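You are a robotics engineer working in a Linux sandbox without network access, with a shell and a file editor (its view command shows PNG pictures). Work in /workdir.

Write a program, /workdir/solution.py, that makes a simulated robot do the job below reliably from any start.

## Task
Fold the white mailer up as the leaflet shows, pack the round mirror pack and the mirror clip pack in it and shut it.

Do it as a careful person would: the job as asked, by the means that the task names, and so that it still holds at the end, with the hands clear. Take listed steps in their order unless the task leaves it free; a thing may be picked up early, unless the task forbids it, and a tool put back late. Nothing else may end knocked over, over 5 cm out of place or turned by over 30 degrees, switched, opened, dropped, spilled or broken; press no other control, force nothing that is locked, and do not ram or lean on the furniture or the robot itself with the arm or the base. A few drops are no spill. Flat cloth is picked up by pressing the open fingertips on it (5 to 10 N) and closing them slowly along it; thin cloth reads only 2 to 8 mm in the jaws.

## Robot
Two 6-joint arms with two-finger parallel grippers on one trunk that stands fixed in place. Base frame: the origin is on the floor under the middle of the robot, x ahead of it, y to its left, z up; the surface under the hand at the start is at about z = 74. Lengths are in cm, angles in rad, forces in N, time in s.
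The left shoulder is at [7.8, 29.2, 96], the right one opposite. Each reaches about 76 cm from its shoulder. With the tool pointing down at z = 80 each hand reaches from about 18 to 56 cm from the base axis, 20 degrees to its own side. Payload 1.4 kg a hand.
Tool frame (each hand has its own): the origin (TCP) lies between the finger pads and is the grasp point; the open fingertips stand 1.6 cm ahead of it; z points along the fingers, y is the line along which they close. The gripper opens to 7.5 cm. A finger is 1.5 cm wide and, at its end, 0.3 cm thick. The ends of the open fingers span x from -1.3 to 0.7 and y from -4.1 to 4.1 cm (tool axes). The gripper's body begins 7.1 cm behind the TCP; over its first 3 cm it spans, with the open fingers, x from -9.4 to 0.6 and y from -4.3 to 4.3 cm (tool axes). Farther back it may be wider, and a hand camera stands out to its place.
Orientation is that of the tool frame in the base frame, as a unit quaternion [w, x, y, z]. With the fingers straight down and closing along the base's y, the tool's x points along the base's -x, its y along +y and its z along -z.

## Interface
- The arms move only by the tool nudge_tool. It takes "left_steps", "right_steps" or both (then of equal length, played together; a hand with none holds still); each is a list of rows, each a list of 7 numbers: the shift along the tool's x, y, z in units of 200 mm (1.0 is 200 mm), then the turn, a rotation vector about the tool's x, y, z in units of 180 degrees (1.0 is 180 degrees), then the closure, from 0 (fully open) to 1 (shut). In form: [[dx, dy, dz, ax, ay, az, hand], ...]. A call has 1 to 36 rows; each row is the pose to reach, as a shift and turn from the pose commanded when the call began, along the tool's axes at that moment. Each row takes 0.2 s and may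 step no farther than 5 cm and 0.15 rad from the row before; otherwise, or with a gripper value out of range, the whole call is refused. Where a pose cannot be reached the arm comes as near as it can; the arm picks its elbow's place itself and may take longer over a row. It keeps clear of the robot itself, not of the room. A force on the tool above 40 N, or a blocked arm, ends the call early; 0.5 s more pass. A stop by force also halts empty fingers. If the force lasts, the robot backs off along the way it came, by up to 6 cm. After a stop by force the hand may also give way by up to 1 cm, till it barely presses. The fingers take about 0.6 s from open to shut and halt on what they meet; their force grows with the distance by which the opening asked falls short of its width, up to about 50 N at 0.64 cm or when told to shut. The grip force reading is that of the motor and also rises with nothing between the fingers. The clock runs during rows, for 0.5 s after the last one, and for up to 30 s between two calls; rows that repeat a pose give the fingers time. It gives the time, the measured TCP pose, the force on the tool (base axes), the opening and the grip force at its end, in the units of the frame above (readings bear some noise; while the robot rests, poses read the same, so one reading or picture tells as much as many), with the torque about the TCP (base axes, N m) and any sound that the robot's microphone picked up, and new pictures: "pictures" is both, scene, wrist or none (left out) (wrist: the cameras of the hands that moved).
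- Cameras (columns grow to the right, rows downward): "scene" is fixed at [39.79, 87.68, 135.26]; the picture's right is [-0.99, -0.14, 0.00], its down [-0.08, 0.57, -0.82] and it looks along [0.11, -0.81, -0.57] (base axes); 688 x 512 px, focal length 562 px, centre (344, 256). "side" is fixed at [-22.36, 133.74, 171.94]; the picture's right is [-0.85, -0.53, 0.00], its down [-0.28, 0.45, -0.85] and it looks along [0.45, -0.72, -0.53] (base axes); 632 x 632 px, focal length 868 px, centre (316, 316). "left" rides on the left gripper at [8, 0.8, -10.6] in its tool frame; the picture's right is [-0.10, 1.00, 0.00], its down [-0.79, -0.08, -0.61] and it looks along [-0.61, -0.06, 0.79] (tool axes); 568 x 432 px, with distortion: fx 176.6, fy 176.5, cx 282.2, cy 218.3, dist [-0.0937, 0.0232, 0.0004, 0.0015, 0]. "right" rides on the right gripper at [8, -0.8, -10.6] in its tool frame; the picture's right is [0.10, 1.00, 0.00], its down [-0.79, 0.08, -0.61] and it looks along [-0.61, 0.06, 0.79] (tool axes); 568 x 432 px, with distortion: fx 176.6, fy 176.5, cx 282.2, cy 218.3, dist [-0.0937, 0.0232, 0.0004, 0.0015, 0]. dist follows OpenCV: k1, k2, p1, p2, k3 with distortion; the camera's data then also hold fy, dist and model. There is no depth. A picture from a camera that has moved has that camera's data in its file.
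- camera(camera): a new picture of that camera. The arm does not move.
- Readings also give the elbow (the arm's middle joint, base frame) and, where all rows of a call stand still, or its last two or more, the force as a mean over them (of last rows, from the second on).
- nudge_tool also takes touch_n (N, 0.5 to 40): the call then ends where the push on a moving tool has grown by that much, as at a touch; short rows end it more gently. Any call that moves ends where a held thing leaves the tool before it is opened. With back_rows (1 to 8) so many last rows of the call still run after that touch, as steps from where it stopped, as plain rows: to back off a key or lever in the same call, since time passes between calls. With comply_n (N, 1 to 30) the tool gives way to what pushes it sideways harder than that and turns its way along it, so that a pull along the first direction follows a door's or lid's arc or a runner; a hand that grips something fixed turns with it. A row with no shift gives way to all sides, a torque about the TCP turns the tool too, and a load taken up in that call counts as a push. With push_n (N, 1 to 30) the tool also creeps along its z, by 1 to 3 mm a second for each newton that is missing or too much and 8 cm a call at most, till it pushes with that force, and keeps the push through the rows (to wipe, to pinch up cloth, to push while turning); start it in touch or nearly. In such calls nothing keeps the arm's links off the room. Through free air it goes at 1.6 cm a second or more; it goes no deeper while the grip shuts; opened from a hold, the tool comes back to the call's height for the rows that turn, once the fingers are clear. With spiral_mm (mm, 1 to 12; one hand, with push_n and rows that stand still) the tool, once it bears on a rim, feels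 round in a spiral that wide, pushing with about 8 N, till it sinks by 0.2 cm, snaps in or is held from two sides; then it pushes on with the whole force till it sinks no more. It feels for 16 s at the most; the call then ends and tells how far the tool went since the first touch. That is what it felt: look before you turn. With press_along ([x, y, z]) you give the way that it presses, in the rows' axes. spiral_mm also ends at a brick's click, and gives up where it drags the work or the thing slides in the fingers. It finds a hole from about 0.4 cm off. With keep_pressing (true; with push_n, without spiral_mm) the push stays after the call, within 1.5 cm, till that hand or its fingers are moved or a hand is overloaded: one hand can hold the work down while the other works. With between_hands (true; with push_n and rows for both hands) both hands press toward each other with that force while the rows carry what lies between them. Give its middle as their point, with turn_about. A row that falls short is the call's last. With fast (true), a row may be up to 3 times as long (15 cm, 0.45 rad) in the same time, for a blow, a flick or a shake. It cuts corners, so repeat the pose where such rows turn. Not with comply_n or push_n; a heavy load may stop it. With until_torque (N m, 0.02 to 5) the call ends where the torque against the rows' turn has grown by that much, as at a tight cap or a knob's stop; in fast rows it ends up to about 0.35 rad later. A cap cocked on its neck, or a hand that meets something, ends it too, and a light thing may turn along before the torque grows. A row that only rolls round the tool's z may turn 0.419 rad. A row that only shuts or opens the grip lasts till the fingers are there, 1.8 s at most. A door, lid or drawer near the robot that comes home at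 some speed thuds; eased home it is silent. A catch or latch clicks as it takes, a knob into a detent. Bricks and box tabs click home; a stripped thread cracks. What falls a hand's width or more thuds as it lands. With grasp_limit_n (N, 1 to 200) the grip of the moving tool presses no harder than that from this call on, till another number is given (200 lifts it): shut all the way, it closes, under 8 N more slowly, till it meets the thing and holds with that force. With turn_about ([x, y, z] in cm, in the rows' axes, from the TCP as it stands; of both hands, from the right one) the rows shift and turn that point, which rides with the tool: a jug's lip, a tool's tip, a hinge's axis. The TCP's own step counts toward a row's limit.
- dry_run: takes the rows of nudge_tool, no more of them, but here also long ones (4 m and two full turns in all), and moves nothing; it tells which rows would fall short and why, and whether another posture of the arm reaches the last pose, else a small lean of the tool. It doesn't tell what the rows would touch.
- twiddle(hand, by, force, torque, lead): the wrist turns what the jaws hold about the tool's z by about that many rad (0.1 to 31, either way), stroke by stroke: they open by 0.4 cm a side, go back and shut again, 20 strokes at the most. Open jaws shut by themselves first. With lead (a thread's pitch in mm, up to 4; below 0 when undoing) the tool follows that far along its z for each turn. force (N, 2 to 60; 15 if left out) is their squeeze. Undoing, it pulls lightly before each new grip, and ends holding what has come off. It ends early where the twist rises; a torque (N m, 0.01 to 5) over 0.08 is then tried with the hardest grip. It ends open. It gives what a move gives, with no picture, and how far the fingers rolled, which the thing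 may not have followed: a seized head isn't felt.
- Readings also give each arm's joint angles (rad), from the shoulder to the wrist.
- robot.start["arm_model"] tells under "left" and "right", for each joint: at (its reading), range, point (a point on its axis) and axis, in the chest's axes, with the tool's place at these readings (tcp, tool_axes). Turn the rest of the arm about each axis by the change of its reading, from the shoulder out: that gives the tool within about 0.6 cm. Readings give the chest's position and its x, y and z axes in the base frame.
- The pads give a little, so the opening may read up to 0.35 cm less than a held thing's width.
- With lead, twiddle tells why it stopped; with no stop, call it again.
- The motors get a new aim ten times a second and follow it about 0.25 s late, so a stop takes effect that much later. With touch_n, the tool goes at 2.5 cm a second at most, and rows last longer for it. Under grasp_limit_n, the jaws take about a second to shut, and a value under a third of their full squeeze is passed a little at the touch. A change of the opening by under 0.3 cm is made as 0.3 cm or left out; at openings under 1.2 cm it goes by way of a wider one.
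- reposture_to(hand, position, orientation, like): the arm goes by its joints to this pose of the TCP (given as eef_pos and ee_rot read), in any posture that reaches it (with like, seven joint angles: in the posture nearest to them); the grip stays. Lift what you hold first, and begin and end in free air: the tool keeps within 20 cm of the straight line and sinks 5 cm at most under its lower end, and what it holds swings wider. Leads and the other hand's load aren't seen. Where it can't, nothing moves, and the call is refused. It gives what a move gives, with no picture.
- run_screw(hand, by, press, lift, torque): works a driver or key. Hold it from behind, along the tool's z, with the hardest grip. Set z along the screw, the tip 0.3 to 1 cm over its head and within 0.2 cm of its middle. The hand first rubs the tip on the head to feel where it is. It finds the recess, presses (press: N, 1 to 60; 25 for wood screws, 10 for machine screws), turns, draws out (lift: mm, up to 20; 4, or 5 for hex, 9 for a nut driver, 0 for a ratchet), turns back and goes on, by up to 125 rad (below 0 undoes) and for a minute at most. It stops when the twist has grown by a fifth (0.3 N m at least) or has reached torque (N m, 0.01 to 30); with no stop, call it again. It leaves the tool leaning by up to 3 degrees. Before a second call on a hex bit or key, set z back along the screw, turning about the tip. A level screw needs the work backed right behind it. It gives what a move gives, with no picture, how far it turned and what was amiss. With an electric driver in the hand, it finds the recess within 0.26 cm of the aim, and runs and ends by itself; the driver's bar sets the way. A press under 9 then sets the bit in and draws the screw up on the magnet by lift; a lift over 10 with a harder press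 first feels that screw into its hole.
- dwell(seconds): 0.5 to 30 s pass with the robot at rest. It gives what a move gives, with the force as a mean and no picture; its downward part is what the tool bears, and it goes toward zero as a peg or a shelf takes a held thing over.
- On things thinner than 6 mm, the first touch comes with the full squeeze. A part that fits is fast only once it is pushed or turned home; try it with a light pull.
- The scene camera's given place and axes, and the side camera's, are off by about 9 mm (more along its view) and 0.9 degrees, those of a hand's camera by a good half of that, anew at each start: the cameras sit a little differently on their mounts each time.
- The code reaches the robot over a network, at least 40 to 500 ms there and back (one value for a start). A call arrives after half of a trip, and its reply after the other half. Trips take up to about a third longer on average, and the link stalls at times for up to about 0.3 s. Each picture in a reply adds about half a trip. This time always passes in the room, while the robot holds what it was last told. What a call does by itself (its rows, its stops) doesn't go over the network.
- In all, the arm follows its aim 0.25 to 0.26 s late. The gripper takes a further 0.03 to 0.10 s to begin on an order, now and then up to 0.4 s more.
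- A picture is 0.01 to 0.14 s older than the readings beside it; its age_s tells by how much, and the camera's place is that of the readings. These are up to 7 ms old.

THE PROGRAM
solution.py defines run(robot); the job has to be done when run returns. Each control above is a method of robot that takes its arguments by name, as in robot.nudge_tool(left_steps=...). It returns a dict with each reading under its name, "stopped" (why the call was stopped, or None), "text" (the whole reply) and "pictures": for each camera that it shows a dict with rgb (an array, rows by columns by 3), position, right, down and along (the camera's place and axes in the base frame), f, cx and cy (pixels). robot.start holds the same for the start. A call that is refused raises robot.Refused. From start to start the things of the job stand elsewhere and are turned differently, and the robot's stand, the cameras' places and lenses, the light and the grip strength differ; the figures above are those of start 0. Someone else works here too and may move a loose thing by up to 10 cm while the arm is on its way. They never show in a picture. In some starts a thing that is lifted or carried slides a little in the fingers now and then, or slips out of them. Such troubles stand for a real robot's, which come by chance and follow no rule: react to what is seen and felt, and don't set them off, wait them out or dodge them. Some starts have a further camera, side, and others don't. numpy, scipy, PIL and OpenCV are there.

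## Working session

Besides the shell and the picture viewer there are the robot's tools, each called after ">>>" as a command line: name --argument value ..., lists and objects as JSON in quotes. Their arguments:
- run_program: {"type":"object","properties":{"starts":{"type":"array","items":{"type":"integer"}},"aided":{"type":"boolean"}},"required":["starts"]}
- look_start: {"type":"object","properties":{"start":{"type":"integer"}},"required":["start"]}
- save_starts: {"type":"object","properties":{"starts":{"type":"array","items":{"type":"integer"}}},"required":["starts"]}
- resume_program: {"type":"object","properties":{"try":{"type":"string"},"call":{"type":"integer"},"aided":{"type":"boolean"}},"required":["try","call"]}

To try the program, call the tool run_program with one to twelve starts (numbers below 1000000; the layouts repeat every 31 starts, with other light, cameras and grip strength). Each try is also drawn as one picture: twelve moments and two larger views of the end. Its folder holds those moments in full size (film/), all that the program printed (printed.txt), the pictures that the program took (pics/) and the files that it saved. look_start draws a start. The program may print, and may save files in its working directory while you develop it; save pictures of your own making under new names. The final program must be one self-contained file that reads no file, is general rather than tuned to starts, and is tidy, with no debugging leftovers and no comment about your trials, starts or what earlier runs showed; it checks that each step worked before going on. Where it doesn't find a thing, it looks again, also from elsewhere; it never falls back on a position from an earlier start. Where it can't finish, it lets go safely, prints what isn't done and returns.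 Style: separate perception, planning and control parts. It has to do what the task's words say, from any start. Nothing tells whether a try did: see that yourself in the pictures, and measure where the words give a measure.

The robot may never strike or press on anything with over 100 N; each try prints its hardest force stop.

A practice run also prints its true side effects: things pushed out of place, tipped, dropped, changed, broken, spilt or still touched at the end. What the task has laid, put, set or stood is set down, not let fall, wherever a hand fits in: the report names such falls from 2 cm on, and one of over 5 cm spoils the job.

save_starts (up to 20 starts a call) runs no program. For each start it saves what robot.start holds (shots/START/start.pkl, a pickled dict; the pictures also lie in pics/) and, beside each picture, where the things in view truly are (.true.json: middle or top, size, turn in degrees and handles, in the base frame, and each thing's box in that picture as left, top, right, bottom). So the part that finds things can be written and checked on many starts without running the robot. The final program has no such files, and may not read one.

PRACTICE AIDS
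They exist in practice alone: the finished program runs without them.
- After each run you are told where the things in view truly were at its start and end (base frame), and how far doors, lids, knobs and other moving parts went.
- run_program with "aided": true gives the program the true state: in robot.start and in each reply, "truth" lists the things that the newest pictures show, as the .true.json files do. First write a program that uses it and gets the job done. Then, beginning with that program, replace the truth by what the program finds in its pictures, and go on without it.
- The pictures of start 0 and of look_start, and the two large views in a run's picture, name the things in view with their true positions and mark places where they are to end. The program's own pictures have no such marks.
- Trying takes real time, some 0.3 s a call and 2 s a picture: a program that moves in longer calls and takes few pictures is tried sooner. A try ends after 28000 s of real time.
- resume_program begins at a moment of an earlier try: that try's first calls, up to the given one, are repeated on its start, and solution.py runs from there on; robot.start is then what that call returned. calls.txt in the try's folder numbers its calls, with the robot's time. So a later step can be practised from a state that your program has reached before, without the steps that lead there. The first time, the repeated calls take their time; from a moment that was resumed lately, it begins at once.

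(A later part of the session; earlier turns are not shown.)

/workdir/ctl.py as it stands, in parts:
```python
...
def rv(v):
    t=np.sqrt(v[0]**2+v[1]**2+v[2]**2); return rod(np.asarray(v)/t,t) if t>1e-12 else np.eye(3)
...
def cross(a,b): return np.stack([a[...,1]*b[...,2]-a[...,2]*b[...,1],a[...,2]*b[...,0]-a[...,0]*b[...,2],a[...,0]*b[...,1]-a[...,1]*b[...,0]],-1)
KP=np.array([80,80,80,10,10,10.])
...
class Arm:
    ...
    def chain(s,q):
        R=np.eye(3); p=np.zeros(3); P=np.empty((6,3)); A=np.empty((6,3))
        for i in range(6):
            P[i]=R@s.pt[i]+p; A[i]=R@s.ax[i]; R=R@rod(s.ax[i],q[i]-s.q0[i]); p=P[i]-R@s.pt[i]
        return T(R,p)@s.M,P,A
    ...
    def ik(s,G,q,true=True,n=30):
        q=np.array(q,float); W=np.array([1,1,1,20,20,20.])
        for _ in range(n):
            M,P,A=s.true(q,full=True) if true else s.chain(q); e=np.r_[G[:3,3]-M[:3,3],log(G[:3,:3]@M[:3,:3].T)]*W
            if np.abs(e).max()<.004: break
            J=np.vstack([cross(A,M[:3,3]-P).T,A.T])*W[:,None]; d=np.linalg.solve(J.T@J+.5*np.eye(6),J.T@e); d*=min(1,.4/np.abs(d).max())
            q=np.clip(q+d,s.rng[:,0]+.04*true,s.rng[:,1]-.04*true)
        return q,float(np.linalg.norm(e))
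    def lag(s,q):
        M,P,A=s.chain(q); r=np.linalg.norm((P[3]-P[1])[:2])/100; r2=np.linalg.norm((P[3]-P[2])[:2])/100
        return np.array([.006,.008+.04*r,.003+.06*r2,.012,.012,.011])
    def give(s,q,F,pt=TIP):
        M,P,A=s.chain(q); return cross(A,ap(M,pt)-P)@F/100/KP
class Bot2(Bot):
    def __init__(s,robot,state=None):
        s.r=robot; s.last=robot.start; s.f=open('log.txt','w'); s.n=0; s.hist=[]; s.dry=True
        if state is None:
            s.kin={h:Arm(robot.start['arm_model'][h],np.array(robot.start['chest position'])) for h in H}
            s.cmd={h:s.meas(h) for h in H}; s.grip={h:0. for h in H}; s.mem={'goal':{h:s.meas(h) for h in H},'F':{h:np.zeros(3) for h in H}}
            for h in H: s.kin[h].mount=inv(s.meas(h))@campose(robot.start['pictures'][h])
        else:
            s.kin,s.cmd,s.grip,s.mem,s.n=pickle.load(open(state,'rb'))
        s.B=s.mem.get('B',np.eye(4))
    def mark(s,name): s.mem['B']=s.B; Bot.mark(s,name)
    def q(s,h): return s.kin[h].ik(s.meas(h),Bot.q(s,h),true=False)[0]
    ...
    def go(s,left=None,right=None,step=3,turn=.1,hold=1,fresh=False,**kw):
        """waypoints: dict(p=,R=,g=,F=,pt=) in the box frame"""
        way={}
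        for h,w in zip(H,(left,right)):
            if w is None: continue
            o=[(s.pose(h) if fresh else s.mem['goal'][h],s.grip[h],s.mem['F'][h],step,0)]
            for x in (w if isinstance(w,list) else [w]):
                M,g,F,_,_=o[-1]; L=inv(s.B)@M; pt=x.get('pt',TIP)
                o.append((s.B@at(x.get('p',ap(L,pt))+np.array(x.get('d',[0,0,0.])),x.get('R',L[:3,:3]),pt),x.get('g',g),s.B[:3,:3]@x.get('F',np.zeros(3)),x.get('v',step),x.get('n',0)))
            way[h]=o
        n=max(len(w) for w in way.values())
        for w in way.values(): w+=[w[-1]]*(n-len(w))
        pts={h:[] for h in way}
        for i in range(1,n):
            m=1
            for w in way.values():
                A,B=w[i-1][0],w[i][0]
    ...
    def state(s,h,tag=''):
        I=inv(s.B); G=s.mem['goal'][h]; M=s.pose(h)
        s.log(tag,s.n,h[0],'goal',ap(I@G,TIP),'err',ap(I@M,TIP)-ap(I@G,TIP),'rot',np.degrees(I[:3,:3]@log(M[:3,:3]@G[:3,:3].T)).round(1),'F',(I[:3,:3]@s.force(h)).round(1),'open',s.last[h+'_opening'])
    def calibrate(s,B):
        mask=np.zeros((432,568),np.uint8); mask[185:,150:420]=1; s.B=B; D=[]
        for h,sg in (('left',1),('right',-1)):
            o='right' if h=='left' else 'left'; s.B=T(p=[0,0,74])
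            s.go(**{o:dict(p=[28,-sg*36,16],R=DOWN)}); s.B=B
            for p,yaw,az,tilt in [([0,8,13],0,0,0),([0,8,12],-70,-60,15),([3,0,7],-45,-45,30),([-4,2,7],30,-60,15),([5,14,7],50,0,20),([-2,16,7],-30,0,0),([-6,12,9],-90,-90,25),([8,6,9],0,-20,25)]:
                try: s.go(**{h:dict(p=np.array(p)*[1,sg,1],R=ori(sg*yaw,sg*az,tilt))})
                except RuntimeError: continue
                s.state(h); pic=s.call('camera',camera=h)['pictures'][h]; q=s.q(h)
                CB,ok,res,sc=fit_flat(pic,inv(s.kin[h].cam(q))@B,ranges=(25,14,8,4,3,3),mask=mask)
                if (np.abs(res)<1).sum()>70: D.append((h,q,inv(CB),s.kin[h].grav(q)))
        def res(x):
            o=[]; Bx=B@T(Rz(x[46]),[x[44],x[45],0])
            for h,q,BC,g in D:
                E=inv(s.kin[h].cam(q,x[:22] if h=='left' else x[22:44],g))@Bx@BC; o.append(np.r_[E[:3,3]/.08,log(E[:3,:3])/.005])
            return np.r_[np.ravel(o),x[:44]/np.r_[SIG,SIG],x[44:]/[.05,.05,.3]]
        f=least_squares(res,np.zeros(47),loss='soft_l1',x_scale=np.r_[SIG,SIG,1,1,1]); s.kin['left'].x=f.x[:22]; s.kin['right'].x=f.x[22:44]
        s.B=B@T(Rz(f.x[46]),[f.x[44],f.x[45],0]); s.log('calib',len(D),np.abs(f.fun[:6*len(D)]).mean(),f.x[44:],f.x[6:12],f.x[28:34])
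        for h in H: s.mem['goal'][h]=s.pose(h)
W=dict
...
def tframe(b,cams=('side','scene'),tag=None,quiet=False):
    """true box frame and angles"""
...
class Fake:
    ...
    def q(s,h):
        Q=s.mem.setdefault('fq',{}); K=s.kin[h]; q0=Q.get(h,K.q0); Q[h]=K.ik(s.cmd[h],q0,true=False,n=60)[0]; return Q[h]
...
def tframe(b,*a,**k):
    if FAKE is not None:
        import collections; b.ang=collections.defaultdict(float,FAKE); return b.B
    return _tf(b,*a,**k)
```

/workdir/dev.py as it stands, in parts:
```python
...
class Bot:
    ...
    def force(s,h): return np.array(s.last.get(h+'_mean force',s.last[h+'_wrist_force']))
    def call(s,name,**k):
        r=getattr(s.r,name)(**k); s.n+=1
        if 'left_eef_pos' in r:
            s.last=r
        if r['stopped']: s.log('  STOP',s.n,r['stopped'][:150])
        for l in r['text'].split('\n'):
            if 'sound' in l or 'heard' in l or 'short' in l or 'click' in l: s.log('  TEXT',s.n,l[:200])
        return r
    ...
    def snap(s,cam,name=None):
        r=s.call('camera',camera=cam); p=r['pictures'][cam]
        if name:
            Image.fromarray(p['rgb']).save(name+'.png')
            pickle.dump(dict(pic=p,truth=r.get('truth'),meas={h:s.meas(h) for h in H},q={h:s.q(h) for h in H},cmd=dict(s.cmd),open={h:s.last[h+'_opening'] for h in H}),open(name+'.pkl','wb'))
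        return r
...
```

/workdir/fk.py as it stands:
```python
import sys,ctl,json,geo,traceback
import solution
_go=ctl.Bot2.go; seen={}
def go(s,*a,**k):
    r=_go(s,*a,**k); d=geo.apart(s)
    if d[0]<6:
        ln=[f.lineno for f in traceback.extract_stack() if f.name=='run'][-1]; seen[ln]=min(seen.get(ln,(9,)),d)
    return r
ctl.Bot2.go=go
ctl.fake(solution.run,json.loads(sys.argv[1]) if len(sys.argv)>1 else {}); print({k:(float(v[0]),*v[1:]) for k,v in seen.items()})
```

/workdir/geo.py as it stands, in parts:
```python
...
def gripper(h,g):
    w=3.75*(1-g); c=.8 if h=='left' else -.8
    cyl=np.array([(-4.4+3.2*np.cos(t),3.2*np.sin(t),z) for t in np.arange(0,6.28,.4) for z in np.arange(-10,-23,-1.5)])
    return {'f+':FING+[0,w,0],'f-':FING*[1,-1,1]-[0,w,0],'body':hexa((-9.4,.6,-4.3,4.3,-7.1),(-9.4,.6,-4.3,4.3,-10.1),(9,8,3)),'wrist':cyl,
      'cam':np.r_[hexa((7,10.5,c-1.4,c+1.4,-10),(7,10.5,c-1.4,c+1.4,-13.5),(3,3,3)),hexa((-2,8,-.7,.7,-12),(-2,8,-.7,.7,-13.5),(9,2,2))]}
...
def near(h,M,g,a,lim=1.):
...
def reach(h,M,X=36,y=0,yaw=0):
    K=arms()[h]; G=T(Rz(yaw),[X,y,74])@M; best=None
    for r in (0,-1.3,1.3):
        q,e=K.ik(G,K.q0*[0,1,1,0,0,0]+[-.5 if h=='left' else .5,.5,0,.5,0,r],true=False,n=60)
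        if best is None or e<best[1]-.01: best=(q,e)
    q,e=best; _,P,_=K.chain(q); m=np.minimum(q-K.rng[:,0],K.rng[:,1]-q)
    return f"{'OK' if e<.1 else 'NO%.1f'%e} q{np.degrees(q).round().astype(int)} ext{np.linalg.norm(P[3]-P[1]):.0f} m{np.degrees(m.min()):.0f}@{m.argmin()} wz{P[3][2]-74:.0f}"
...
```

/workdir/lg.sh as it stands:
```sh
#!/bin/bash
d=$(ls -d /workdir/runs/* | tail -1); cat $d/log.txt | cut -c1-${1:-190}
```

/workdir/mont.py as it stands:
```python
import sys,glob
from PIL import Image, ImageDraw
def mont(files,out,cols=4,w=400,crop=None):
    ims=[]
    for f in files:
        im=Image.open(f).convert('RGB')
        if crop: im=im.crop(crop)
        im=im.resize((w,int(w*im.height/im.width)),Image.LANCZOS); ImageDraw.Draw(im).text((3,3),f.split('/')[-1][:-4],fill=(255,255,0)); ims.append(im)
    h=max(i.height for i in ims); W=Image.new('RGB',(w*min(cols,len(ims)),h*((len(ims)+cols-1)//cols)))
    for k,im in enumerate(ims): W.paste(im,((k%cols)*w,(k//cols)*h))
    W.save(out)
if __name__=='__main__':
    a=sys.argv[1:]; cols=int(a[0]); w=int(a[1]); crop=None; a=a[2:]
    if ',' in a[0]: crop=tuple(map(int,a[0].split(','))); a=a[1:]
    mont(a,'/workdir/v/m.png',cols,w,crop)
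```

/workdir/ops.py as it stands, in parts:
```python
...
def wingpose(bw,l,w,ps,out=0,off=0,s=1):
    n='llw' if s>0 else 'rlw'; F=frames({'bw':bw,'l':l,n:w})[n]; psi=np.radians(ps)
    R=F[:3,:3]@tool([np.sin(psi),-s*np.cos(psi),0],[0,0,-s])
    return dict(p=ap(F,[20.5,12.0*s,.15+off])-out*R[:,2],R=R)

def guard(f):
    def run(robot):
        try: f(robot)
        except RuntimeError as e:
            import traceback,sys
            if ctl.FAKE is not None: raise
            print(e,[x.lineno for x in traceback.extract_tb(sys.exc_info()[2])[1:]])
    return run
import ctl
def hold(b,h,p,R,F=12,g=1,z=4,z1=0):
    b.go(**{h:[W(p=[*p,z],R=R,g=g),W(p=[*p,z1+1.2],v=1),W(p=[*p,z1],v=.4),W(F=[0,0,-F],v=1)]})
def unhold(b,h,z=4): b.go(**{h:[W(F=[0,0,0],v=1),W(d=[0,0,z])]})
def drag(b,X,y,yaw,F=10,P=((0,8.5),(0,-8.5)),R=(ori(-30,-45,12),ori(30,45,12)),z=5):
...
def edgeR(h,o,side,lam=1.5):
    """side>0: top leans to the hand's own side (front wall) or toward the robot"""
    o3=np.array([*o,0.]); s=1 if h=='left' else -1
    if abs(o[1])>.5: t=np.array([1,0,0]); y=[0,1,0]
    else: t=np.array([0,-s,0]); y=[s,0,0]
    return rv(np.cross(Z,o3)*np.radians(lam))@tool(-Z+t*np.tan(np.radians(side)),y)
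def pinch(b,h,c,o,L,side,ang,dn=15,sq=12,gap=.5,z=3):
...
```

```bash
cd /workdir && ./lg.sh; d=$(ls -d runs/* | tail -1); python3 mont.py 2 500 150,60,600,480 $d/s[34].png
```

```text
 147 l goal [20.5  11.09  2.33] err [-0.18  0.17 -0.26] rot [0.1 0.8 0.1] F [ 8.4  3.3 -2.6] open 3.88
 149 l goal [20.5  11.69  1.29] err [ 0.09 -0.03 -0.01] rot [-0.3  0.1  0. ] F [-3.2 -1.2  2. ] open 1.19
T 150 [35.3  5. ] 2.7 llw=25
 152 l goal [18.65 11.69  7.24] err [ 0.18  0.28 -0.64] rot [ 0.3 -0.8  0.1] F [ 9.6 -0.1 -5.4] open 0.24
T 154 [35.2  5.1] 3.4 tilt 3 74.5 bw=15 fw=3 llw=30 l=5
 156 l goal [14.74 11.69 11.43] err [ 0.66  0.42 -0.82] rot [ 1.5 -1.6  0.6] F [ 8.1  0.1 -5. ] open 0.24
T 158 [34.9  5.2] 4.4 tilt 4 74.7 bw=33 fw=4 llw=30 l=6
 160 l goal [ 9.95 11.79 13.26] err [ 1.53  0.77 -0.51] rot [ 2.6 -3.7  1.1] F [ 7.9  0.2 -3.5] open 0.24
T 162 [34.8  5.3] 5.5 tilt 4 74.6 bw=53 fw=4 llw=25 l=4
 164 l goal [ 4.93 11.92 12.93] err [1.89 0.87 0.09] rot [ 2.  -5.1  1. ] F [ 6.8  2.4 -0.5] open 0.24
T 166 [34.5  5.4] 6.9 bw=77 llw=13 l=2
 168 l goal [-0.63 11.97  9.93] err [2.33 0.33 2.81] rot [-2.6 -8.3 -0.4] F [1.3 6.2 8. ] open 0.24
T 170 [34.5  5.4] 6.9 bw=98 llw=7 l=7
T 176 [34.6  5.4] 6.7 bw=61 llw=17
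T 179 [34.6  5.4] 6.7 bw=49 llw=20
MARK m4 call 180
```

View /workdir/v/m.png

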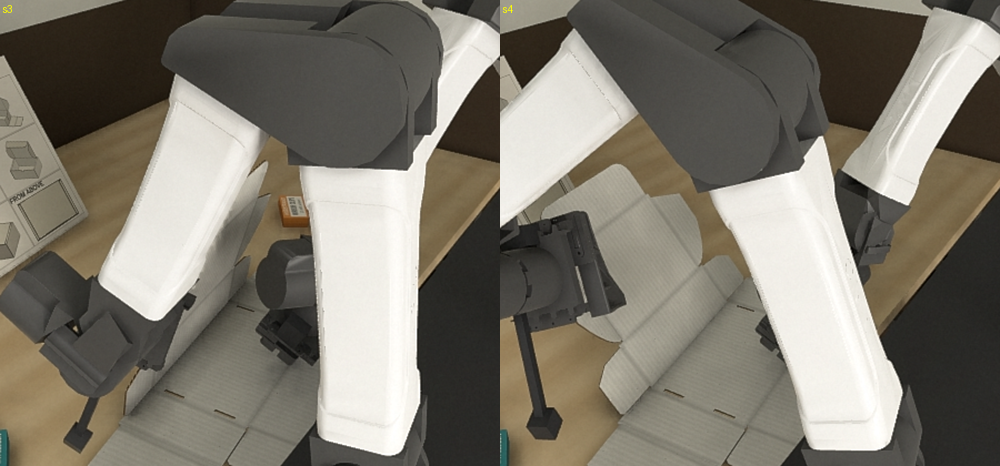

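```bash
cd /workdir && python3 - <<'EOF'
s=open('ctl.py').read()
s=s.replace("""M,P,A=s.chain(q); return cross(A,ap(M,pt)-P)@F/100/KP""","""M,P,A=s.chain(q); return (cross(A,ap(M,pt)-P)@F[:3]/100+(A@F[3:] if len(F)>3 else 0))/KP""")
s=s.replace("s.grip[h],s.mem['F'][h],step,0)]","s.grip[h],np.r_[s.mem['F'][h],0,0,0][:6],step,0)]")
s=s.replace("s.B[:3,:3]@x.get('F',np.zeros(3)),","np.r_[s.B[:3,:3]@x.get('F',np.zeros(3)),s.B[:3,:3]@x.get('M',np.zeros(3))],")
s=s.replace("""    def calibrate(s,B):""","""    def load(s,h):
        K=s.kin[h]; q=s.q(h); t=(K.ik(s.cmd[h],q,true=False)[0]-q-s.mem['dir'][h]*K.lag(q))*KP; M,P,A=K.chain(q)
        J=np.c_[cross(A,ap(M,TIP)-P)/100,A]; w=np.linalg.lstsq(np.r_[J/np.array([.2,.6,.5,.05,.05,.05])[:,None],np.diag([.1,.1,.1,2,2,2])],np.r_[t/np.array([.2,.6,.5,.05,.05,.05]),np.zeros(6)],rcond=None)[0]
        return np.r_[s.B[:3,:3].T@w[:3],s.B[:3,:3].T@w[3:]]
    def calibrate(s,B):""")
s=s.replace("'F',(I[:3,:3]@s.force(h)).round(1),'open',s.last[h+'_opening'])\n    def load","'load',s.load(h).round(2),'open',s.last[h+'_opening'])\n    def load")
open('ctl.py','w').write(s)
EOF
cat > solution.py <<'EOF'
import sys; sys.path.insert(0,'/workdir')
from ops import *
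@guard
def run(robot):
    b=Bot2(robot,'/workdir/runs/026_start1/m3.pkl'); b.dry=False
    unhold(b,'right'); hold(b,'right',(-2,-3),ori(90,0,30),F=17)
    P=wingpose; R=P(0,0,30,4)['R']; lo=np.array([-.3,-1.9*np.sign(R[2,1]),1.6])
    b.go(left=[W(pt=lo,p=[21,17,3],R=R,g=.5),W(pt=lo,p=[21,16.5,.7],v=1),W(pt=lo,p=[20.7,13.6,.7],v=.7),W(**P(0,0,30,4,0,1.2),v=.7)])
    b.go(left=W(**P(0,0,30,4),g=1),hold=8,grasp_limit_n=40); b.state('left'); tframe(b,('left',))
    for a in [(15,5,30,2),(30,5,30,0),(45,5,30,-4),(60,5,30,-8)]:
        b.go(left=W(**P(*a),v=1))
    b.state('left'); tframe(b,('side','left'))
    for f in (2,4,6):
        n=np.array([-np.sin(1.2),0,np.cos(1.2)])
        b.go(left=W(**P(75,-15,30,-8),F=f*n,M=[0,f*.115,0],v=.7)); b.state('left'); tframe(b,('side','left'))
    b.snap('side','s3')
EOF
python3 fk.py
```

```text
fake ok
{}
```

>>> resume_program --try "026_start1" --call 146 --aided true

```text
start 1: the program ran to its end; ended at 182 s after 21 calls; force stops 0; side effects: mailer is still touched; mailer left dust is still touched; picture: runs/028_start1/film.png
truly, at the start (base frame, cm): white mailer middle [41.9, 0.4, 74.1], turned -102.0 degrees; round mirror pack middle [47.3, 37.3, 75.0], turned 138.0 degrees; white mailer inside top [42.3, 0.3, 74.3], turned -102.0 degrees; mirror clip pack middle [47.7, -33.3, 75.0], turned -54.0 degrees; white mailer right front ear middle [29.4, -10.8, 74.1], turned to -0.0 degrees (shut 90.0, open 0.0); white mailer left front ear middle [35.0, 15.6, 74.1], turned to -0.0 degrees (shut 90.0, open 0.0); white mailer right outer wall middle [38.9, -13.5, 74.1], turned to 0.0 degrees (shut 90.0, open 0.0); white mailer right wall top middle [38.1, -17.1, 74.1], turned to 0.0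 degrees (shut 90.0, open 0.0); white mailer left wall top middle [45.6, 17.9, 74.1], turned to 0.0 degrees (shut 90.0, open 0.0); white mailer left outer wall middle [44.8, 14.3, 74.1], turned to 0.0 degrees (shut 90.0, open 0.0); white mailer right inner wall middle [37.4, -20.7, 74.1], turned to 0.0 degrees (shut 90.0, open 0.0); white mailer left inner wall middle [46.3, 21.4, 74.1], turned to 0.0 degrees (shut 90.0, open 0.0); white mailer front wall middle [32.1, 2.4, 74.1], turned to 0.0 degrees (shut 90.0, open 0.0); white mailer right back ear middle [48.7, -14.9, 74.1], turned to 0.0 degrees (shut 90.0, open 0.0); white mailer left back ear middle [54.3, 11.5, 74.1], turned to 0.0 degrees (shut 90.0, open 0.0); white mailer back wall middle [51.7, -1.7, 74.1], turned to -0.0 degrees (shut 90.0, open 0.0)
truly, at the end (base frame, cm): white mailer middle [35.1, 5.2, 74.1], turned -86.0 degrees; round mirror pack middle [47.3, 37.3, 75.0], turned 138.0 degrees; white mailer inside top [35.5, 5.2, 74.3], turned -86.0 degrees; mirror clip pack middle [47.7, -33.3, 75.0], turned -54.0 degrees; white mailer left lid wing middle [45.4, 17.8, 86.8], turned to 29.6 degrees (shut 90.0, open 0.0); white mailer front wall middle [25.1, 4.5, 74.2], turned to 0.1 degrees (shut 90.0, open 0.0); white mailer left back ear middle [41.9, 19.2, 77.2], turned to 0.1 degrees (shut 90.0, open 0.0); white mailer right outer wall middle [36.1, -9.0, 74.2], turned to 0.0 degrees (shut 90.0, open 0.0); white mailer back wall middle [42.9, 5.7, 77.3], turned to 69.7 degrees (shut 90.0, open 0.0); white mailer right front ear middle [26.2, -9.0, 74.2], turned to 0.0 degrees (shut 90.0, open 0.0); white mailer lid middle [47.2, 6.0, 86.1], turned to -9.1 degrees (shut 90.0, open 0.0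); white mailer right wall top middle [36.3, -12.7, 74.2], turned to 0.0 degrees (shut 90.0, open 0.0); white mailer right back ear middle [43.8, -7.8, 77.2], turned to 0.1 degrees (shut 90.0, open 0.0); white mailer tuck flap middle [51.8, 6.3, 94.4], turned to 0.2 degrees (shut 90.0, open 0.0); white mailer left outer wall middle [34.1, 19.3, 74.2], turned to 0.0 degrees (shut 90.0, open 0.0); white mailer left wall top middle [33.8, 23.0, 74.2], turned to 0.0 degrees (shut 90.0, open 0.0)
truly, parts that move: white mailer right front ear turns from 90 (shut) to 0 (open) degrees: -0 at the start, -0 to -0 on the way, 0 at the end; white mailer left front ear turns from 90 (shut) to 0 (open) degrees: -0 at the start, -0 to -0 on the way, 0 at the end; white mailer right outer wall turns from 90 (shut) to 0 (open) degrees: 0 at the start, 0 to 0 on the way, 0 at the end; white mailer right wall top turns from 90 (shut) to 0 (open) degrees: 0 at the start, 0 to 0 on the way, 0 at the end; white mailer left wall top turns from 90 (shut) to 0 (open) degrees: 0 at the start, 0 to 0 on the way, 0 at the end; white mailer left outer wall turns from 90 (shut) to 0 (open) degrees: 0 at the start, 0 to 0 on the way, 0 at the end; white mailer right inner wall turns from 90 (shut) to 0 (open) degrees: 0 at the start, 0 to 0 on the way, 0 at the end; white mailer left inner wall turns from 90 (shut) to 0 (open) degrees: 0 at the start, 0 to 0 on the way, 0 at the end
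```

```bash
cd /workdir && ./lg.sh
```

```text
 150 l goal [20.5  11.69  1.29] err [-0.04  0.01 -0.16] rot [-0.3  0.  -0.1] load [-0.06 -0.33  0.39  0.13 -0.03  0.1 ] open 0.21
T 151 [35.3  5. ] 2.7 llw=29
 155 l goal [11.99 11.69 12.91] err [-0.18 -0.09 -0.67] rot [0.3 1.7 0.5] load [-2.08  1.57  2.2   0.14 -0.17  0.09] open 0.24
T 157 [35.2  5.1] 3.1 bw=60 llw=30 l=4
 158 l goal [10.97 11.69 13.39] err [ 0.04  0.02 -0.87] rot [0.7 0.  0.1] load [-4.73  1.37  5.    0.5   0.34  0.16] open 0.24
T 160 [35.1  5.1] 3.8 bw=66 llw=30 l=-4
 161 l goal [10.97 11.69 13.39] err [-0.23 -0.01 -0.83] rot [0.6 1.  0.1] load [-5.49  0.88  4.35  0.16  0.4   0.22] open 0.24
T 163 [35.1  5.1] 3.7 bw=68 llw=30 l=-7
 164 l goal [10.97 11.69 13.39] err [-0.58 -0.02 -0.82] rot [0.4 2.1 0.3] load [-6.12  0.67  4.13  0.04  0.6   0.07] open 0.24
T 166 [35.1  5.2] 4.0 bw=70 llw=30 l=-9
```

```bash
cd /workdir && python3 - <<'EOF'
s=open('solution.py').read()
i=s.index("    for f in (2,4,6):")
s=s[:i]+'''    b.mark('m4')
    for a,f,m in [((75,-15),4,.46),((80,-30),5,.6),((85,-40),6,.8),((105,-50),6,.8),((125,-55),6,.8),((145,-60),5,.7),((156,-60),5,.7)]:
        t=np.radians(a[0]+.2*a[1]); n=np.array([-np.sin(t),0,np.cos(t)])
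        b.go(left=W(**P(*a,30-(a[0]-75)/4,-8-(a[0]-75)/7),F=f*n,M=[0,m,0],v=.7)); b.state('left'); tframe(b,('side','left'))
    b.snap('side','s3')
'''
open('solution.py','w').write(s)
EOF
python3 fk.py
```

```text
fake ok
{}
```

>>> resume_program --try "026_start1" --call 146 --aided true

```text
start 1: the program ran to its end; ended at 191 s after 33 calls; force stops 0; side effects: mailer is still touched; mailer left dust is still touched; picture: runs/029_start1/film.png
truly, at the start (base frame, cm): white mailer middle [41.9, 0.4, 74.1], turned -102.0 degrees; round mirror pack middle [47.3, 37.3, 75.0], turned 138.0 degrees; white mailer inside top [42.3, 0.3, 74.3], turned -102.0 degrees; mirror clip pack middle [47.7, -33.3, 75.0], turned -54.0 degrees; white mailer right front ear middle [29.4, -10.8, 74.1], turned to -0.0 degrees (shut 90.0, open 0.0); white mailer left front ear middle [35.0, 15.6, 74.1], turned to -0.0 degrees (shut 90.0, open 0.0); white mailer right outer wall middle [38.9, -13.5, 74.1], turned to 0.0 degrees (shut 90.0, open 0.0); white mailer right wall top middle [38.1, -17.1, 74.1], turned to 0.0 degrees (shut 90.0, open 0.0); white mailer left wall top middle [45.6, 17.9, 74.1], turned to 0.0 degrees (shut 90.0, open 0.0); white mailer left outer wall middle [44.8, 14.3, 74.1], turned to 0.0 degrees (shut 90.0, open 0.0); white mailer right inner wall middle [37.4, -20.7, 74.1], turned to 0.0 degrees (shut 90.0, open 0.0); white mailer left inner wall middle [46.3, 21.4, 74.1], turned to 0.0 degrees (shut 90.0, open 0.0); white mailer front wall middle [32.1, 2.4, 74.1], turned to 0.0 degrees (shut 90.0, open 0.0); white mailer right back ear middle [48.7, -14.9, 74.1], turned to 0.0 degrees (shut 90.0, open 0.0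); white mailer left back ear middle [54.3, 11.5, 74.1], turned to 0.0 degrees (shut 90.0, open 0.0); white mailer back wall middle [51.7, -1.7, 74.1], turned to -0.0 degrees (shut 90.0, open 0.0)
truly, at the end (base frame, cm): white mailer middle [34.6, 5.4, 74.1], turned -83.0 degrees; round mirror pack middle [47.3, 37.3, 75.0], turned 138.0 degrees; white mailer inside top [35.0, 5.4, 74.3], turned -83.0 degrees; mirror clip pack middle [47.7, -33.3, 75.0], turned -54.0 degrees; white mailer left lid wing middle [33.9, 17.6, 85.1], turned to 7.0 degrees (shut 90.0, open 0.0); white mailer back wall middle [38.7, 5.9, 76.3], turned to 139.2 degrees (shut 90.0, open 0.0); white mailer front wall middle [24.7, 4.2, 74.2], turned to 0.1 degrees (shut 90.0, open 0.0); white mailer left back ear middle [37.5, 19.3, 76.6], turned to -8.8 degrees (shut 90.0, open 0.0); white mailer right outer wall middle [36.3, -8.7, 74.1], turned to 0.0 degrees (shut 90.0, open 0.0); white mailer lid middle [35.7, 5.5, 85.0], turned to -44.9 degrees (shut 90.0, open 0.0); white mailer left outer wall middle [32.9, 19.5, 74.1], turned to 0.0 degrees (shut 90.0, open 0.0); white mailer right front ear middle [26.4, -9.2, 74.2], turned to 0.0 degrees (shut 90.0, open 0.0); white mailer left wall top middle [32.5, 23.1, 74.2], turned to 0.0 degrees (shut 90.0, open 0.0); white mailer right back ear middle [40.6, -7.5, 76.6], turned to -8.8 degrees (shut 90.0, open 0.0); white mailer right lid wing middle [37.1, -6.6, 85.1], turned to 0.1 degrees (shut 90.0, open 0.0); white mailer left inner wall middle [32.0, 26.7, 74.2], turned to 0.0 degrees (shut 90.0, open 0.0)
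truly, parts that move: white mailer right front ear turns from 90 (shut) to 0 (open) degrees: -0 at the start, -0 to -0 on the way, 0 at the end; white mailer left front ear turns from 90 (shut) to 0 (open) degrees: -0 at the start, -0 to -0 on the way, 0 at the end; white mailer right outer wall turns from 90 (shut) to 0 (open) degrees: 0 at the start, 0 to 0 on the way, 0 at the end; white mailer right wall top turns from 90 (shut) to 0 (open) degrees: 0 at the start, 0 to 0 on the way, 0 at the end; white mailer left wall top turns from 90 (shut) to 0 (open) degrees: 0 at the start, 0 to 0 on the way, 0 at the end; white mailer left outer wall turns from 90 (shut) to 0 (open) degrees: 0 at the start, 0 to 0 on the way, 0 at the end; white mailer right inner wall turns from 90 (shut) to 0 (open) degrees: 0 at the start, 0 to 0 on the way, 0 at the end; white mailer left inner wall turns from 90 (shut) to 0 (open) degrees: 0 at the start, 0 to 0 on the way, 0 at the end
```

```bash
cd /workdir && ./lg.sh | tail -n +5
```

```text
MARK m4 call 157
 158 l goal [10.97 11.69 13.39] err [-0.19  0.1  -0.77] rot [0.1 1.9 0.7] load [-6.38  0.43  3.92  0.37  0.24  0.19] open 0.24
T 160 [35.1  5.2] 4.3 bw=68 llw=30 l=-8
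 161 l goal [11.56 11.72 12.93] err [-0.11  0.48 -0.98] rot [1.3 1.3 1.1] load [-6.19 -0.88  4.04  0.22  0.47  0.11] open 0.24
T 163 [34.9  5.3] 5.4 bw=65 llw=29 l=-13
 164 l goal [11.53 11.74 12.63] err [ 0.06  0.79 -1.03] rot [2.  1.7 1.7] load [-7.66 -2.25  3.1   0.02  0.39  0.31] open 0.24
T 166 [34.7  5.4] 6.4 bw=64 llw=28 l=-17
 167 l goal [ 8.29 11.83 12.98] err [ 0.58  0.72 -0.39] rot [1.5 0.2 1.9] load [-8.82 -1.02  0.4   0.16  0.53 -0.18] open 0.24
T 169 [34.6  5.4] 6.9 bw=78 llw=22 l=-19
 170 l goal [ 4.59 11.89 12.59] err [0.08 0.47 0.25] rot [-0.5  1.2  1.3] load [-5.98 -4.03 -4.29  0.2   0.54  0.04] open 0.24
T 172 [34.6  5.4] 6.9 bw=103 llw=15 l=-32
 173 l goal [ 1.28 11.95 11.15] err [-0.71  0.17  0.28] rot [-1.8  3.8  1.3] load [-3.36 -3.56 -5.71  0.36  0.42 -0.37] open 0.24
T 175 [34.6  5.4] 6.9 bw=132 llw=10 l=-49
 176 l goal [-0.62 11.97  9.93] err [-0.7   0.06  0.77] rot [-2.4  3.4  1. ] load [  0.49  -6.34 -11.79  -0.29   0.36  -0.26] open 0.24
T 178 [34.6  5.4] 6.9 bw=139 lbe=-9 llw=7 l=-45 rbe=-9
```

```bash
cd /workdir
python3 - <<'EOF'
s=open('/workdir/ops.py').read()
s=s.replace("""            print(e,[x.lineno for x in traceback.extract_tb(sys.exc_info()[2])[1:]])
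""","""            print(e,[x.lineno for x in traceback.extract_tb(sys.exc_info()[2])[1:]])
        ctl.LAST.mark('end')
""")
open('/workdir/ops.py','w').write(s)
s=open('/workdir/ctl.py').read()
s=s.replace("s.B=s.mem.get('B',np.eye(4))\n","s.B=s.mem.get('B',np.eye(4)); global LAST; LAST=s\n")
open('/workdir/ctl.py','w').write(s)
EOF
cat > t.py <<'EOF'
from ops import *
def ok(a,X,y):
    w=wingpose(*a); M=at(w['p'],w['R']); r=reach('left',M,X,y); G=T(p=[X,y,74])@M; P=ap(G,np.vstack(list(gripper('left',1).values())))
    if not r.startswith('OK') or ((P[:,0]<17)&(P[:,2]<86)).any(): return -1
    return int(r.split(' m')[1].split('@')[0]) if P[:,2].min()>76 else -2
for bw,l in ((110,0),(130,-20),(155,-45),(155,-55)):
  for w in (10,25,40):
    print(bw,l,w,{ps:[ok((bw,l,w,ps),X,y) for X,y in ((29,6),(33,6),(37,6),(37,4))] for ps in (-5,-15,-25,-35)})
EOF
python3 t.py
```

```text
110 0 10 {-5: [-1, -1, -1, 2], -15: [9, 9, 10, 12], -25: [15, 21, 22, 24], -35: [15, 23, 31, 30]}
110 0 25 {-5: [-1, -1, -1, -1], -15: [-1, -1, 5, 0], -25: [-1, 4, 13, 12], -35: [1, 9, 17, 16]}
110 0 40 {-5: [-1, -1, -1, -1], -15: [-1, -1, -1, -1], -25: [-1, -1, 2, 2], -35: [-1, -1, 7, 7]}
130 -20 10 {-5: [-1, -1, -1, -2], -15: [9, 9, 10, 12], -25: [11, 18, 21, 23], -35: [10, 17, 26, 24]}
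130 -20 25 {-5: [-1, -1, -1, -1], -15: [-1, -1, -1, -1], -25: [-1, -1, 8, 7], -35: [-1, 3, 11, 11]}
130 -20 40 {-5: [-1, -1, -1, -1], -15: [-1, -1, -1, -1], -25: [-1, -1, -1, -1], -35: [-1, -1, 1, 2]}
155 -45 10 {-5: [-1, -1, -1, -2], -15: [-2, -2, -2, -2], -25: [5, 12, 21, 18], -35: [4, 11, 20, 18]}
155 -45 25 {-5: [-1, -1, -1, -1], -15: [-1, -1, -1, -1], -25: [-1, -1, 4, 3], -35: [-1, -1, 6, 5]}
155 -45 40 {-5: [-1, -1, -1, -1], -15: [-1, -1, -1, -1], -25: [-1, -1, -1, -1], -35: [-1, -1, -1, -1]}
155 -55 10 {-5: [-1, -1, -1, -2], -15: [11, 11, 11, 13], -25: [15, 22, 22, 24], -35: [15, 23, 32, 30]}
155 -55 25 {-5: [-1, -1, -1, -1], -15: [-1, -2, -2, -2], -25: [-1, 4, 13, 11], -35: [1, 8, 17, 16]}
155 -55 40 {-5: [-1, -1, -1, -1], -15: [-1, -1, -1, -1], -25: [-1, -1, 1, 1], -35: [-1, -1, 6, 7]}
```

```bash
cd /workdir && cat >> ops.py <<'EOF'
def wing(b):
    b.go(right=W(p=[-4,-16,6],R=ori(90,0,25)))
    pinch(b,'left',(21,9.72),(0,1),5.63,30,45)
    b.go(left=[W(g=0,F=[0,0,-12]),W(F=[0,0,0],v=1),W(d=[0,4,3],v=1)]); b.go(left=W(d=[0,3,4],R=edgeR('left',(0,1),30)))
def backwall(b,top=158,dbg=True):
    hold(b,'right',(-2,-1),ori(90,0,30),F=17)
    P=wingpose; R=P(0,0,30,4)['R']; lo=np.array([-.3,-1.9*np.sign(R[2,1]),1.6])
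    b.go(left=[W(pt=lo,p=[21,17,3],R=R,g=.5),W(pt=lo,p=[21,16.5,.7],v=1),W(pt=lo,p=[20.7,13.6,.7],v=.7),W(**P(0,0,30,4,0,1.2),v=.7)])
    b.go(left=W(**P(0,0,30,4),g=1),hold=8,grasp_limit_n=25); b.state('left')
    def wp(bw,l,w,ps,Mb,Ml):
        f=(Mb-Ml)/.067; t=np.radians(bw); F=f*np.array([-np.sin(t),0,np.cos(t)]); x=P(bw,l,w,ps); x['p']=x['p']+.06*F
        return W(**x,F=F,M=[0,-Ml+f*.071*np.cos(np.radians(l)),0],v=1)
    b.go(left=[wp(bw,3,np.interp(bw,[40,100],[30,10]),np.interp(bw,[0,100],[4,-28]),.1+bw/300,.05+bw/600) for bw in (15,30,45,60,75,90,102)])
    if dbg: b.state('left'); tframe(b,('side','left'))
    for bw in (115,130,145,top):
        b.go(left=wp(bw,105-bw,10,-28,.1+bw/350,(105-bw)/220))
        if dbg: b.state('left'); tframe(b,('side','left'))
    b.call('dwell',seconds=25)
    b.go(left=[wp(140,-38,10,-28,.3,-.1),wp(120,-32,10,-28,.15,0),wp(100,-25,10,-25,0,0),wp(88,-22,10,-22,0,0)])
    b.go(left=W(g=.4),hold=3); b.go(left=W(**P(88,-22,10,-22,6)),step=1.5); unhold(b,'right')
def frontwall(b,top=150):
    b.go(right=W(p=[2,-12,10],R=ori(90,90,30),g=1),left=W(p=[-6,16,10],R=edgeR('left',(-1,0),25),g=0))
    pinch(b,'left',(-6.65,3),(-1,0),6.65,25,50); b.call('dwell',seconds=8)
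    b.go(left=[W(g=0,F=[0,0,-12]),W(F=[0,0,0],v=1),W(d=[-2,0,2.5],v=1),W(d=[-2,2,3],R=edgeR('left',(-1,0),25))]); b.B=tframe(b,('left','side'))
    b.mark('m6')
    hold(b,'right',(1.5,-5),ori(90,90,30),F=17)
    def wp(t,r,lam,g,f):
        t=np.radians(t); u=np.array([-np.cos(t),0,np.sin(t)]); n=np.array([np.sin(t),0,np.cos(t)])
        return W(pt=[.3,-3.75*(1-g),1.6],p=np.array([-6.65,6,.15])+r*u-.15*n,R=edgeR('left',(-1,0),25,lam),g=g,F=f*n,v=1)
    b.go(left=[{**wp(25,9,22,0,0),'v':3},wp(7,7.6,22,0,0),wp(8,5.8,22,0,0)]); b.state('left'); b.snap('side','s5')
    for w in [[wp(25,5.6,22,0,2),wp(45,5.4,22,0,4),wp(65,5.2,15,.3,5)],[wp(85,5.2,8,.7,6),wp(105,5.2,0,1,7)],[wp(125,5.2,0,1,8),wp(140,5.2,0,1,9)],[wp(top,5.2,0,1,10)]]:
        b.go(left=w); b.state('left'); tframe(b,('side','left'))
    b.snap('side','s6'); b.call('dwell',seconds=25)
    b.go(left=[wp(130,5.2,0,1,4),wp(105,5.2,0,1,1),wp(85,5.2,5,1,0),wp(75,6,10,1,0),W(d=[-1,2,5])]); unhold(b,'right',8)
EOF
cat > solution.py <<'EOF'
import sys; sys.path.insert(0,'/workdir')
from ops import *
@guard
def run(robot):
    b=Bot2(robot,'/workdir/runs/026_start1/m3.pkl'); b.dry=False
    unhold(b,'right'); backwall(b); b.B=tframe(b); b.mark('m4'); b.snap('side','s4')
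    b.go(left=W(p=[-1,16,12],R=ori(-60,-60,20),g=1))
    drag(b,39,2,0,P=((-2,8.5),(-2,-8.5)),R=(ori(-90,-60,25),ori(90,60,25))); b.B=tframe(b); b.mark('m5')
    if ctl.FAKE is not None: b.B=T(Rz(0),[39,2,74])
    frontwall(b); b.B=tframe(b); b.snap('side','s7')
EOF
python3 fk.py
```

```text
fake ok
{6: (4.8, 'f-', 'link'), 7: (4.2, 'body', 'link')}
```

```bash
cd /workdir && sed -i 's/b.go(left=W(p=\[-1,16,12\],R=ori(-60,-60,20),g=1))/b.go(left=[W(d=[-6,3,0]),W(p=[-3,18,12],R=ori(-90,-60,25),g=1)])/' solution.py && python3 fk.py
```

```text
fake ok
{6: (4.8, 'f-', 'link'), 7: (2.2, 'body', 'link')}
```

```bash
cd /workdir && sed -i "s/step=1.5); unhold(b,'right')/step=1.5); unhold(b,'right'); b.go(right=W(p=[-3,-12,10],R=ori(90,60,25)))/" ops.py && python3 fk.py
```

```text
fake ok
{6: (4.8, 'f-', 'link')}
```

>>> resume_program --try "026_start1" --call 146 --aided true

```text
start 1: the program ran to its end; ended at 312 s after 65 calls; force stops 0; side effects: none; picture: runs/030_start1/film.png
truly, at the start (base frame, cm): white mailer middle [41.9, 0.4, 74.1], turned -102.0 degrees; round mirror pack middle [47.3, 37.3, 75.0], turned 138.0 degrees; white mailer inside top [42.3, 0.3, 74.3], turned -102.0 degrees; mirror clip pack middle [47.7, -33.3, 75.0], turned -54.0 degrees; white mailer right front ear middle [29.4, -10.8, 74.1], turned to -0.0 degrees (shut 90.0, open 0.0); white mailer left front ear middle [35.0, 15.6, 74.1], turned to -0.0 degrees (shut 90.0, open 0.0); white mailer right outer wall middle [38.9, -13.5, 74.1], turned to 0.0 degrees (shut 90.0, open 0.0); white mailer right wall top middle [38.1, -17.1, 74.1], turned to 0.0 degrees (shut 90.0, open 0.0); white mailer left wall top middle [45.6, 17.9, 74.1], turned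 to 0.0 degrees (shut 90.0, open 0.0); white mailer left outer wall middle [44.8, 14.3, 74.1], turned to 0.0 degrees (shut 90.0, open 0.0); white mailer right inner wall middle [37.4, -20.7, 74.1], turned to 0.0 degrees (shut 90.0, open 0.0); white mailer left inner wall middle [46.3, 21.4, 74.1], turned to 0.0 degrees (shut 90.0, open 0.0); white mailer front wall middle [32.1, 2.4, 74.1], turned to 0.0 degrees (shut 90.0, open 0.0); white mailer right back ear middle [48.7, -14.9, 74.1], turned to 0.0 degrees (shut 90.0, open 0.0); white mailer left back ear middle [54.3, 11.5, 74.1], turned to 0.0 degrees (shut 90.0, open 0.0); white mailer back wall middle [51.7, -1.7, 74.1], turned to -0.0 degrees (shut 90.0, open 0.0)
truly, at the end (base frame, cm): white mailer middle [38.7, 2.3, 74.1], turned -87.0 degrees; round mirror pack middle [47.3, 37.3, 75.0], turned 138.0 degrees; white mailer inside top [39.1, 2.3, 74.3], turned -87.0 degrees; mirror clip pack middle [47.7, -33.3, 75.0], turned -54.0 degrees; white mailer back wall middle [45.8, 2.6, 77.5], turned to 82.6 degrees (shut 90.0, open 0.0); white mailer right back ear middle [48.2, -10.2, 77.1], turned to -38.1 degrees (shut 90.0, open 0.0); white mailer lid middle [50.4, 2.8, 85.8], turned to -32.5 degrees (shut 90.0, open 0.0); white mailer right lid wing middle [51.0, -9.4, 85.9], turned to 0.1 degrees (shut 90.0, open 0.0); white mailer right outer wall middle [39.3, -11.9, 74.2], turned to 0.0 degrees (shut 90.0, open 0.0); white mailer left front ear middle [28.2, 15.3, 74.2], turned to 0.0 degrees (shut 90.0, open 0.0); white mailer front wall middle [28.7, 1.8, 74.2], turned to 0.7 degrees (shut 90.0, open 0.0); white mailer right wall top middle [39.5, -15.6, 74.2], turned to -0.0 degrees (shut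 90.0, open 0.0); white mailer right front ear middle [29.4, -11.6, 74.2], turned to 0.0 degrees (shut 90.0, open 0.0); white mailer left outer wall middle [38.1, 16.5, 74.2], turned to 0.1 degrees (shut 90.0, open 0.0); white mailer right inner wall middle [39.7, -19.2, 74.2], turned to -0.0 degrees (shut 90.0, open 0.0); white mailer left wall top middle [37.9, 20.2, 74.2], turned to 0.0 degrees (shut 90.0, open 0.0)
truly, parts that move: white mailer right front ear turns from 90 (shut) to 0 (open) degrees: -0 at the start, -0 to -0 on the way, 0 at the end; white mailer left front ear turns from 90 (shut) to 0 (open) degrees: -0 at the start, -0 to -0 on the way, 0 at the end; white mailer right outer wall turns from 90 (shut) to 0 (open) degrees: 0 at the start, 0 to 0.1 on the way, 0 at the end; white mailer right wall top turns from 90 (shut) to 0 (open) degrees: 0 at the start, 0 to 0 on the way, -0 at the end; white mailer left wall top turns from 90 (shut) to 0 (open) degrees: 0 at the start, 0 to 0 on the way, 0 at the end; white mailer left outer wall turns from 90 (shut) to 0 (open) degrees: 0 at the start, 0 to 0.1 on the way, 0.1 at the end; white mailer right inner wall turns from 90 (shut) to 0 (open) degrees: 0 at the start, 0 to 0 on the way, -0 at the end; white mailer left inner wall turns from 90 (shut) to 0 (open) degrees: 0 at the start, 0 to 0 on the way, 0 at the end
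```

```bash
cd /workdir && ./lg.sh; d=$(ls -d runs/* | tail -1); python3 mont.py 2 450 150,60,600,480 $d/s?.png
```

```text
 150 l goal [20.5  11.69  1.29] err [-0.05  0.04 -0.1 ] rot [-0.3 -0.1 -0. ] load [ 0.13 -0.22  0.48  0.14  0.05 -0.03] open 0.24
 151 l goal [ 2.83 11.97 13.47] err [-0.86  0.2  -1.03] rot [0.3 2.6 0.3] load [-2.59 -1.77  2.51  0.45  0.18  0.15] open 0.24
T 153 [35.   5.3] 5.1 bw=104 llw=9
 154 l goal [ 1.2  11.97 12.85] err [-1.09  0.13 -1.02] rot [0.3 3.1 0.4] load [-5.91 -0.21 -0.07  0.26  0.64 -0.05] open 0.24
T 156 [34.9  5.3] 5.6 bw=115 llw=9 l=-10
 157 l goal [-0.3  11.97 11.75] err [-1.24  0.07 -0.92] rot [0.4 3.2 0.3] load [-5.44  0.18 -3.89 -0.04  0.73 -0.07] open 0.32
T 159 [34.9  5.3] 5.6 bw=130 llw=9 l=-24
 160 l goal [-1.44 11.97 10.28] err [-1.3   0.08 -0.78] rot [0.1 4.6 0.3] load [ -4.27  -4.3  -10.67  -0.45   0.21   0.78] open 0.32
T 162 [34.9  5.3] 5.6 bw=142 lbe=-13 llw=8 l=-36 rbe=-13
 163 l goal [-2.07 11.97  8.79] err [-1.22  0.03 -0.18] rot [-1.1  4.3  0.3] load [ -0.16  -8.23 -18.31  -0.52   0.22   0.61] open 0.32
T 165 [34.9  5.3] 5.6 bw=150 lbe=-36 llw=9 l=-44 rbe=-36
T 173 [34.9  5.3] 5.5 bw=84 lbe=-41 llw=15 l=-26 rbe=-41
MARK m4 call 173
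 drag [ 4.63 -3.58] [ 2.94 -3.44]
 drag [-0.67 -0.16] [-0.29  0.61]
 drag [ 0.23 -0.13] [0.07 0.01]
T 181 [38.6  2.2] 2.4 bw=83 lbe=-40 llw=15 rbe=-40
MARK m5 call 181
P 7.66,-0.08|0.17,0.04 7.27,-0.07|0.34,0.06 3.57,3.91|-0.23,0.15
T 189 [38.7  2.3] 2.6 tilt 1 74.2 bw=79 l=-33 rbe=-38
MARK m6 call 189
 191 l goal [-9.03  5.46  2.45] err [-0.28  0.53 -0.3 ] rot [1.  0.8 0.2] load [-0.37 -1.1  -0.17  0.06 -0.16  0.09] open 7.49
 193 l goal [-6.51  5.46  5.72] err [ 3.62 -1.1   2.06] rot [-2.8 -8.2  1.5] load [-1.06  0.35  3.07  0.22  0.23  0.05] open 5.39
T 195 [38.7  2.3] 2.6 bw=83 lbe=-39 l=-32 rbe=-38
 196 l goal [-5.45  5.46  5.47] err [ 4.83 -0.47  1.13] rot [ -1.2 -10.5   1.6] load [ 0.48 -0.33  1.53  0.24  0.32 -0.08] open 3.29
T 198 [38.7  2.3] 2.6 bw=83 lbe=-39 llw=15 l=-32 rbe=-38
 199 l goal [-2.76  5.46  3.86] err [ 3.27  0.52 -0.51] rot [ 1.5 -7.3  1.3] load [ 0.19  1.02  2.25  0.02  0.33 -0.13] open 0.0
T 201 [38.7  2.3] 2.6 bw=83 lbe=-39 llw=15 l=-32 rbe=-38
 202 l goal [-2.22  5.46  3.13] err [ 2.58  1.   -1.13] rot [ 2.3 -5.6  1.1] load [-0.96  0.26  2.53  0.19  0.14 -0.03] open 0.0
T 204 [38.7  2.3] 2.6 bw=83 lbe=-39 llw=15 rbe=-38
T 210 [38.7  2.3] 2.6 bw=83 l=-32 rbe=-38
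MARK end call 211
```

View /workdir/v/m.png

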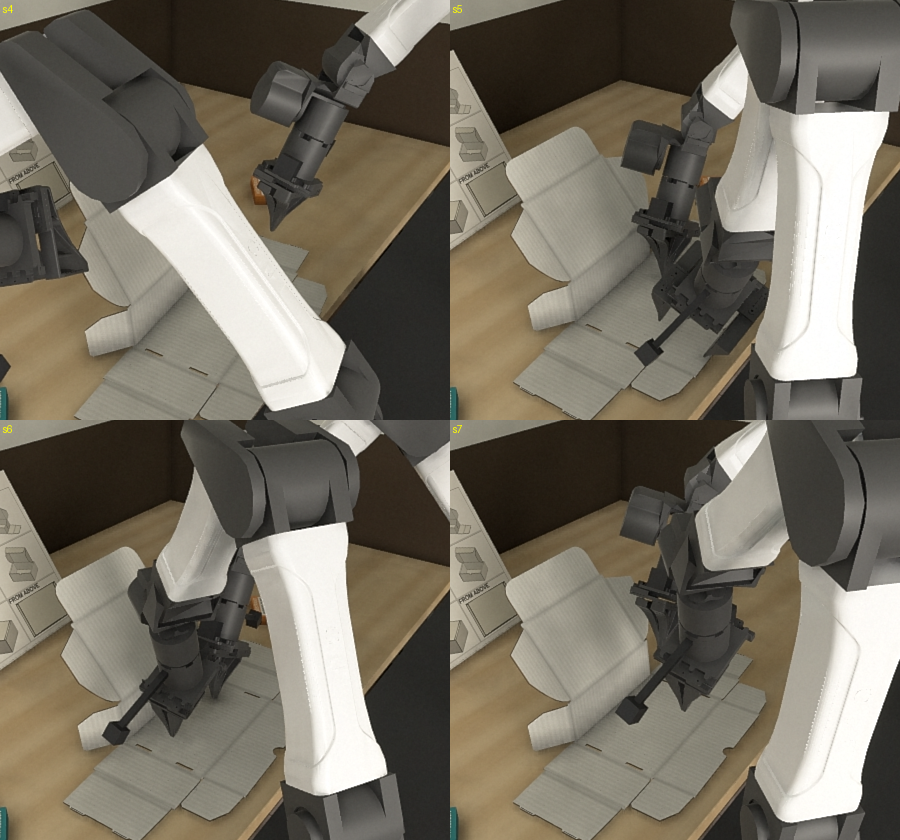

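```bash
cd /workdir && cat > t.py <<'EOF'
from ops import *
for side in (15,25,35):
  for y in (3,7):
    o=[]
    for a in (30,35,40,45,50):
        R=rv(np.cross([-1,0,0],Z)*np.radians(a))@edgeR('left',(-1,0),side); M=at([-6.4,y,.3],R,[.3,3.4,1.6])
        o.append((a,reach('left',M,39,2)[:2],' '.join(x for x in near('left',M,0.1,{'bw':80,'l':-24},1.5).split() if not x.startswith('f'))))
    print(side,y,o)
EOF
python3 t.py
```

```text
15 3 [(30, 'OK', ''), (35, 'OK', ''), (40, 'OK', ''), (45, 'OK', ''), (50, 'NO', '')]
15 7 [(30, 'OK', ''), (35, 'OK', ''), (40, 'OK', ''), (45, 'OK', ''), (50, 'OK', '')]
25 3 [(30, 'OK', ''), (35, 'OK', ''), (40, 'OK', ''), (45, 'OK', ''), (50, 'OK', '')]
25 7 [(30, 'OK', ''), (35, 'OK', ''), (40, 'OK', ''), (45, 'OK', ''), (50, 'OK', '')]
35 3 [(30, 'OK', ''), (35, 'OK', ''), (40, 'OK', ''), (45, 'OK', ''), (50, 'OK', '')]
35 7 [(30, 'OK', ''), (35, 'OK', ''), (40, 'OK', ''), (45, 'OK', ''), (50, 'OK', '')]
```

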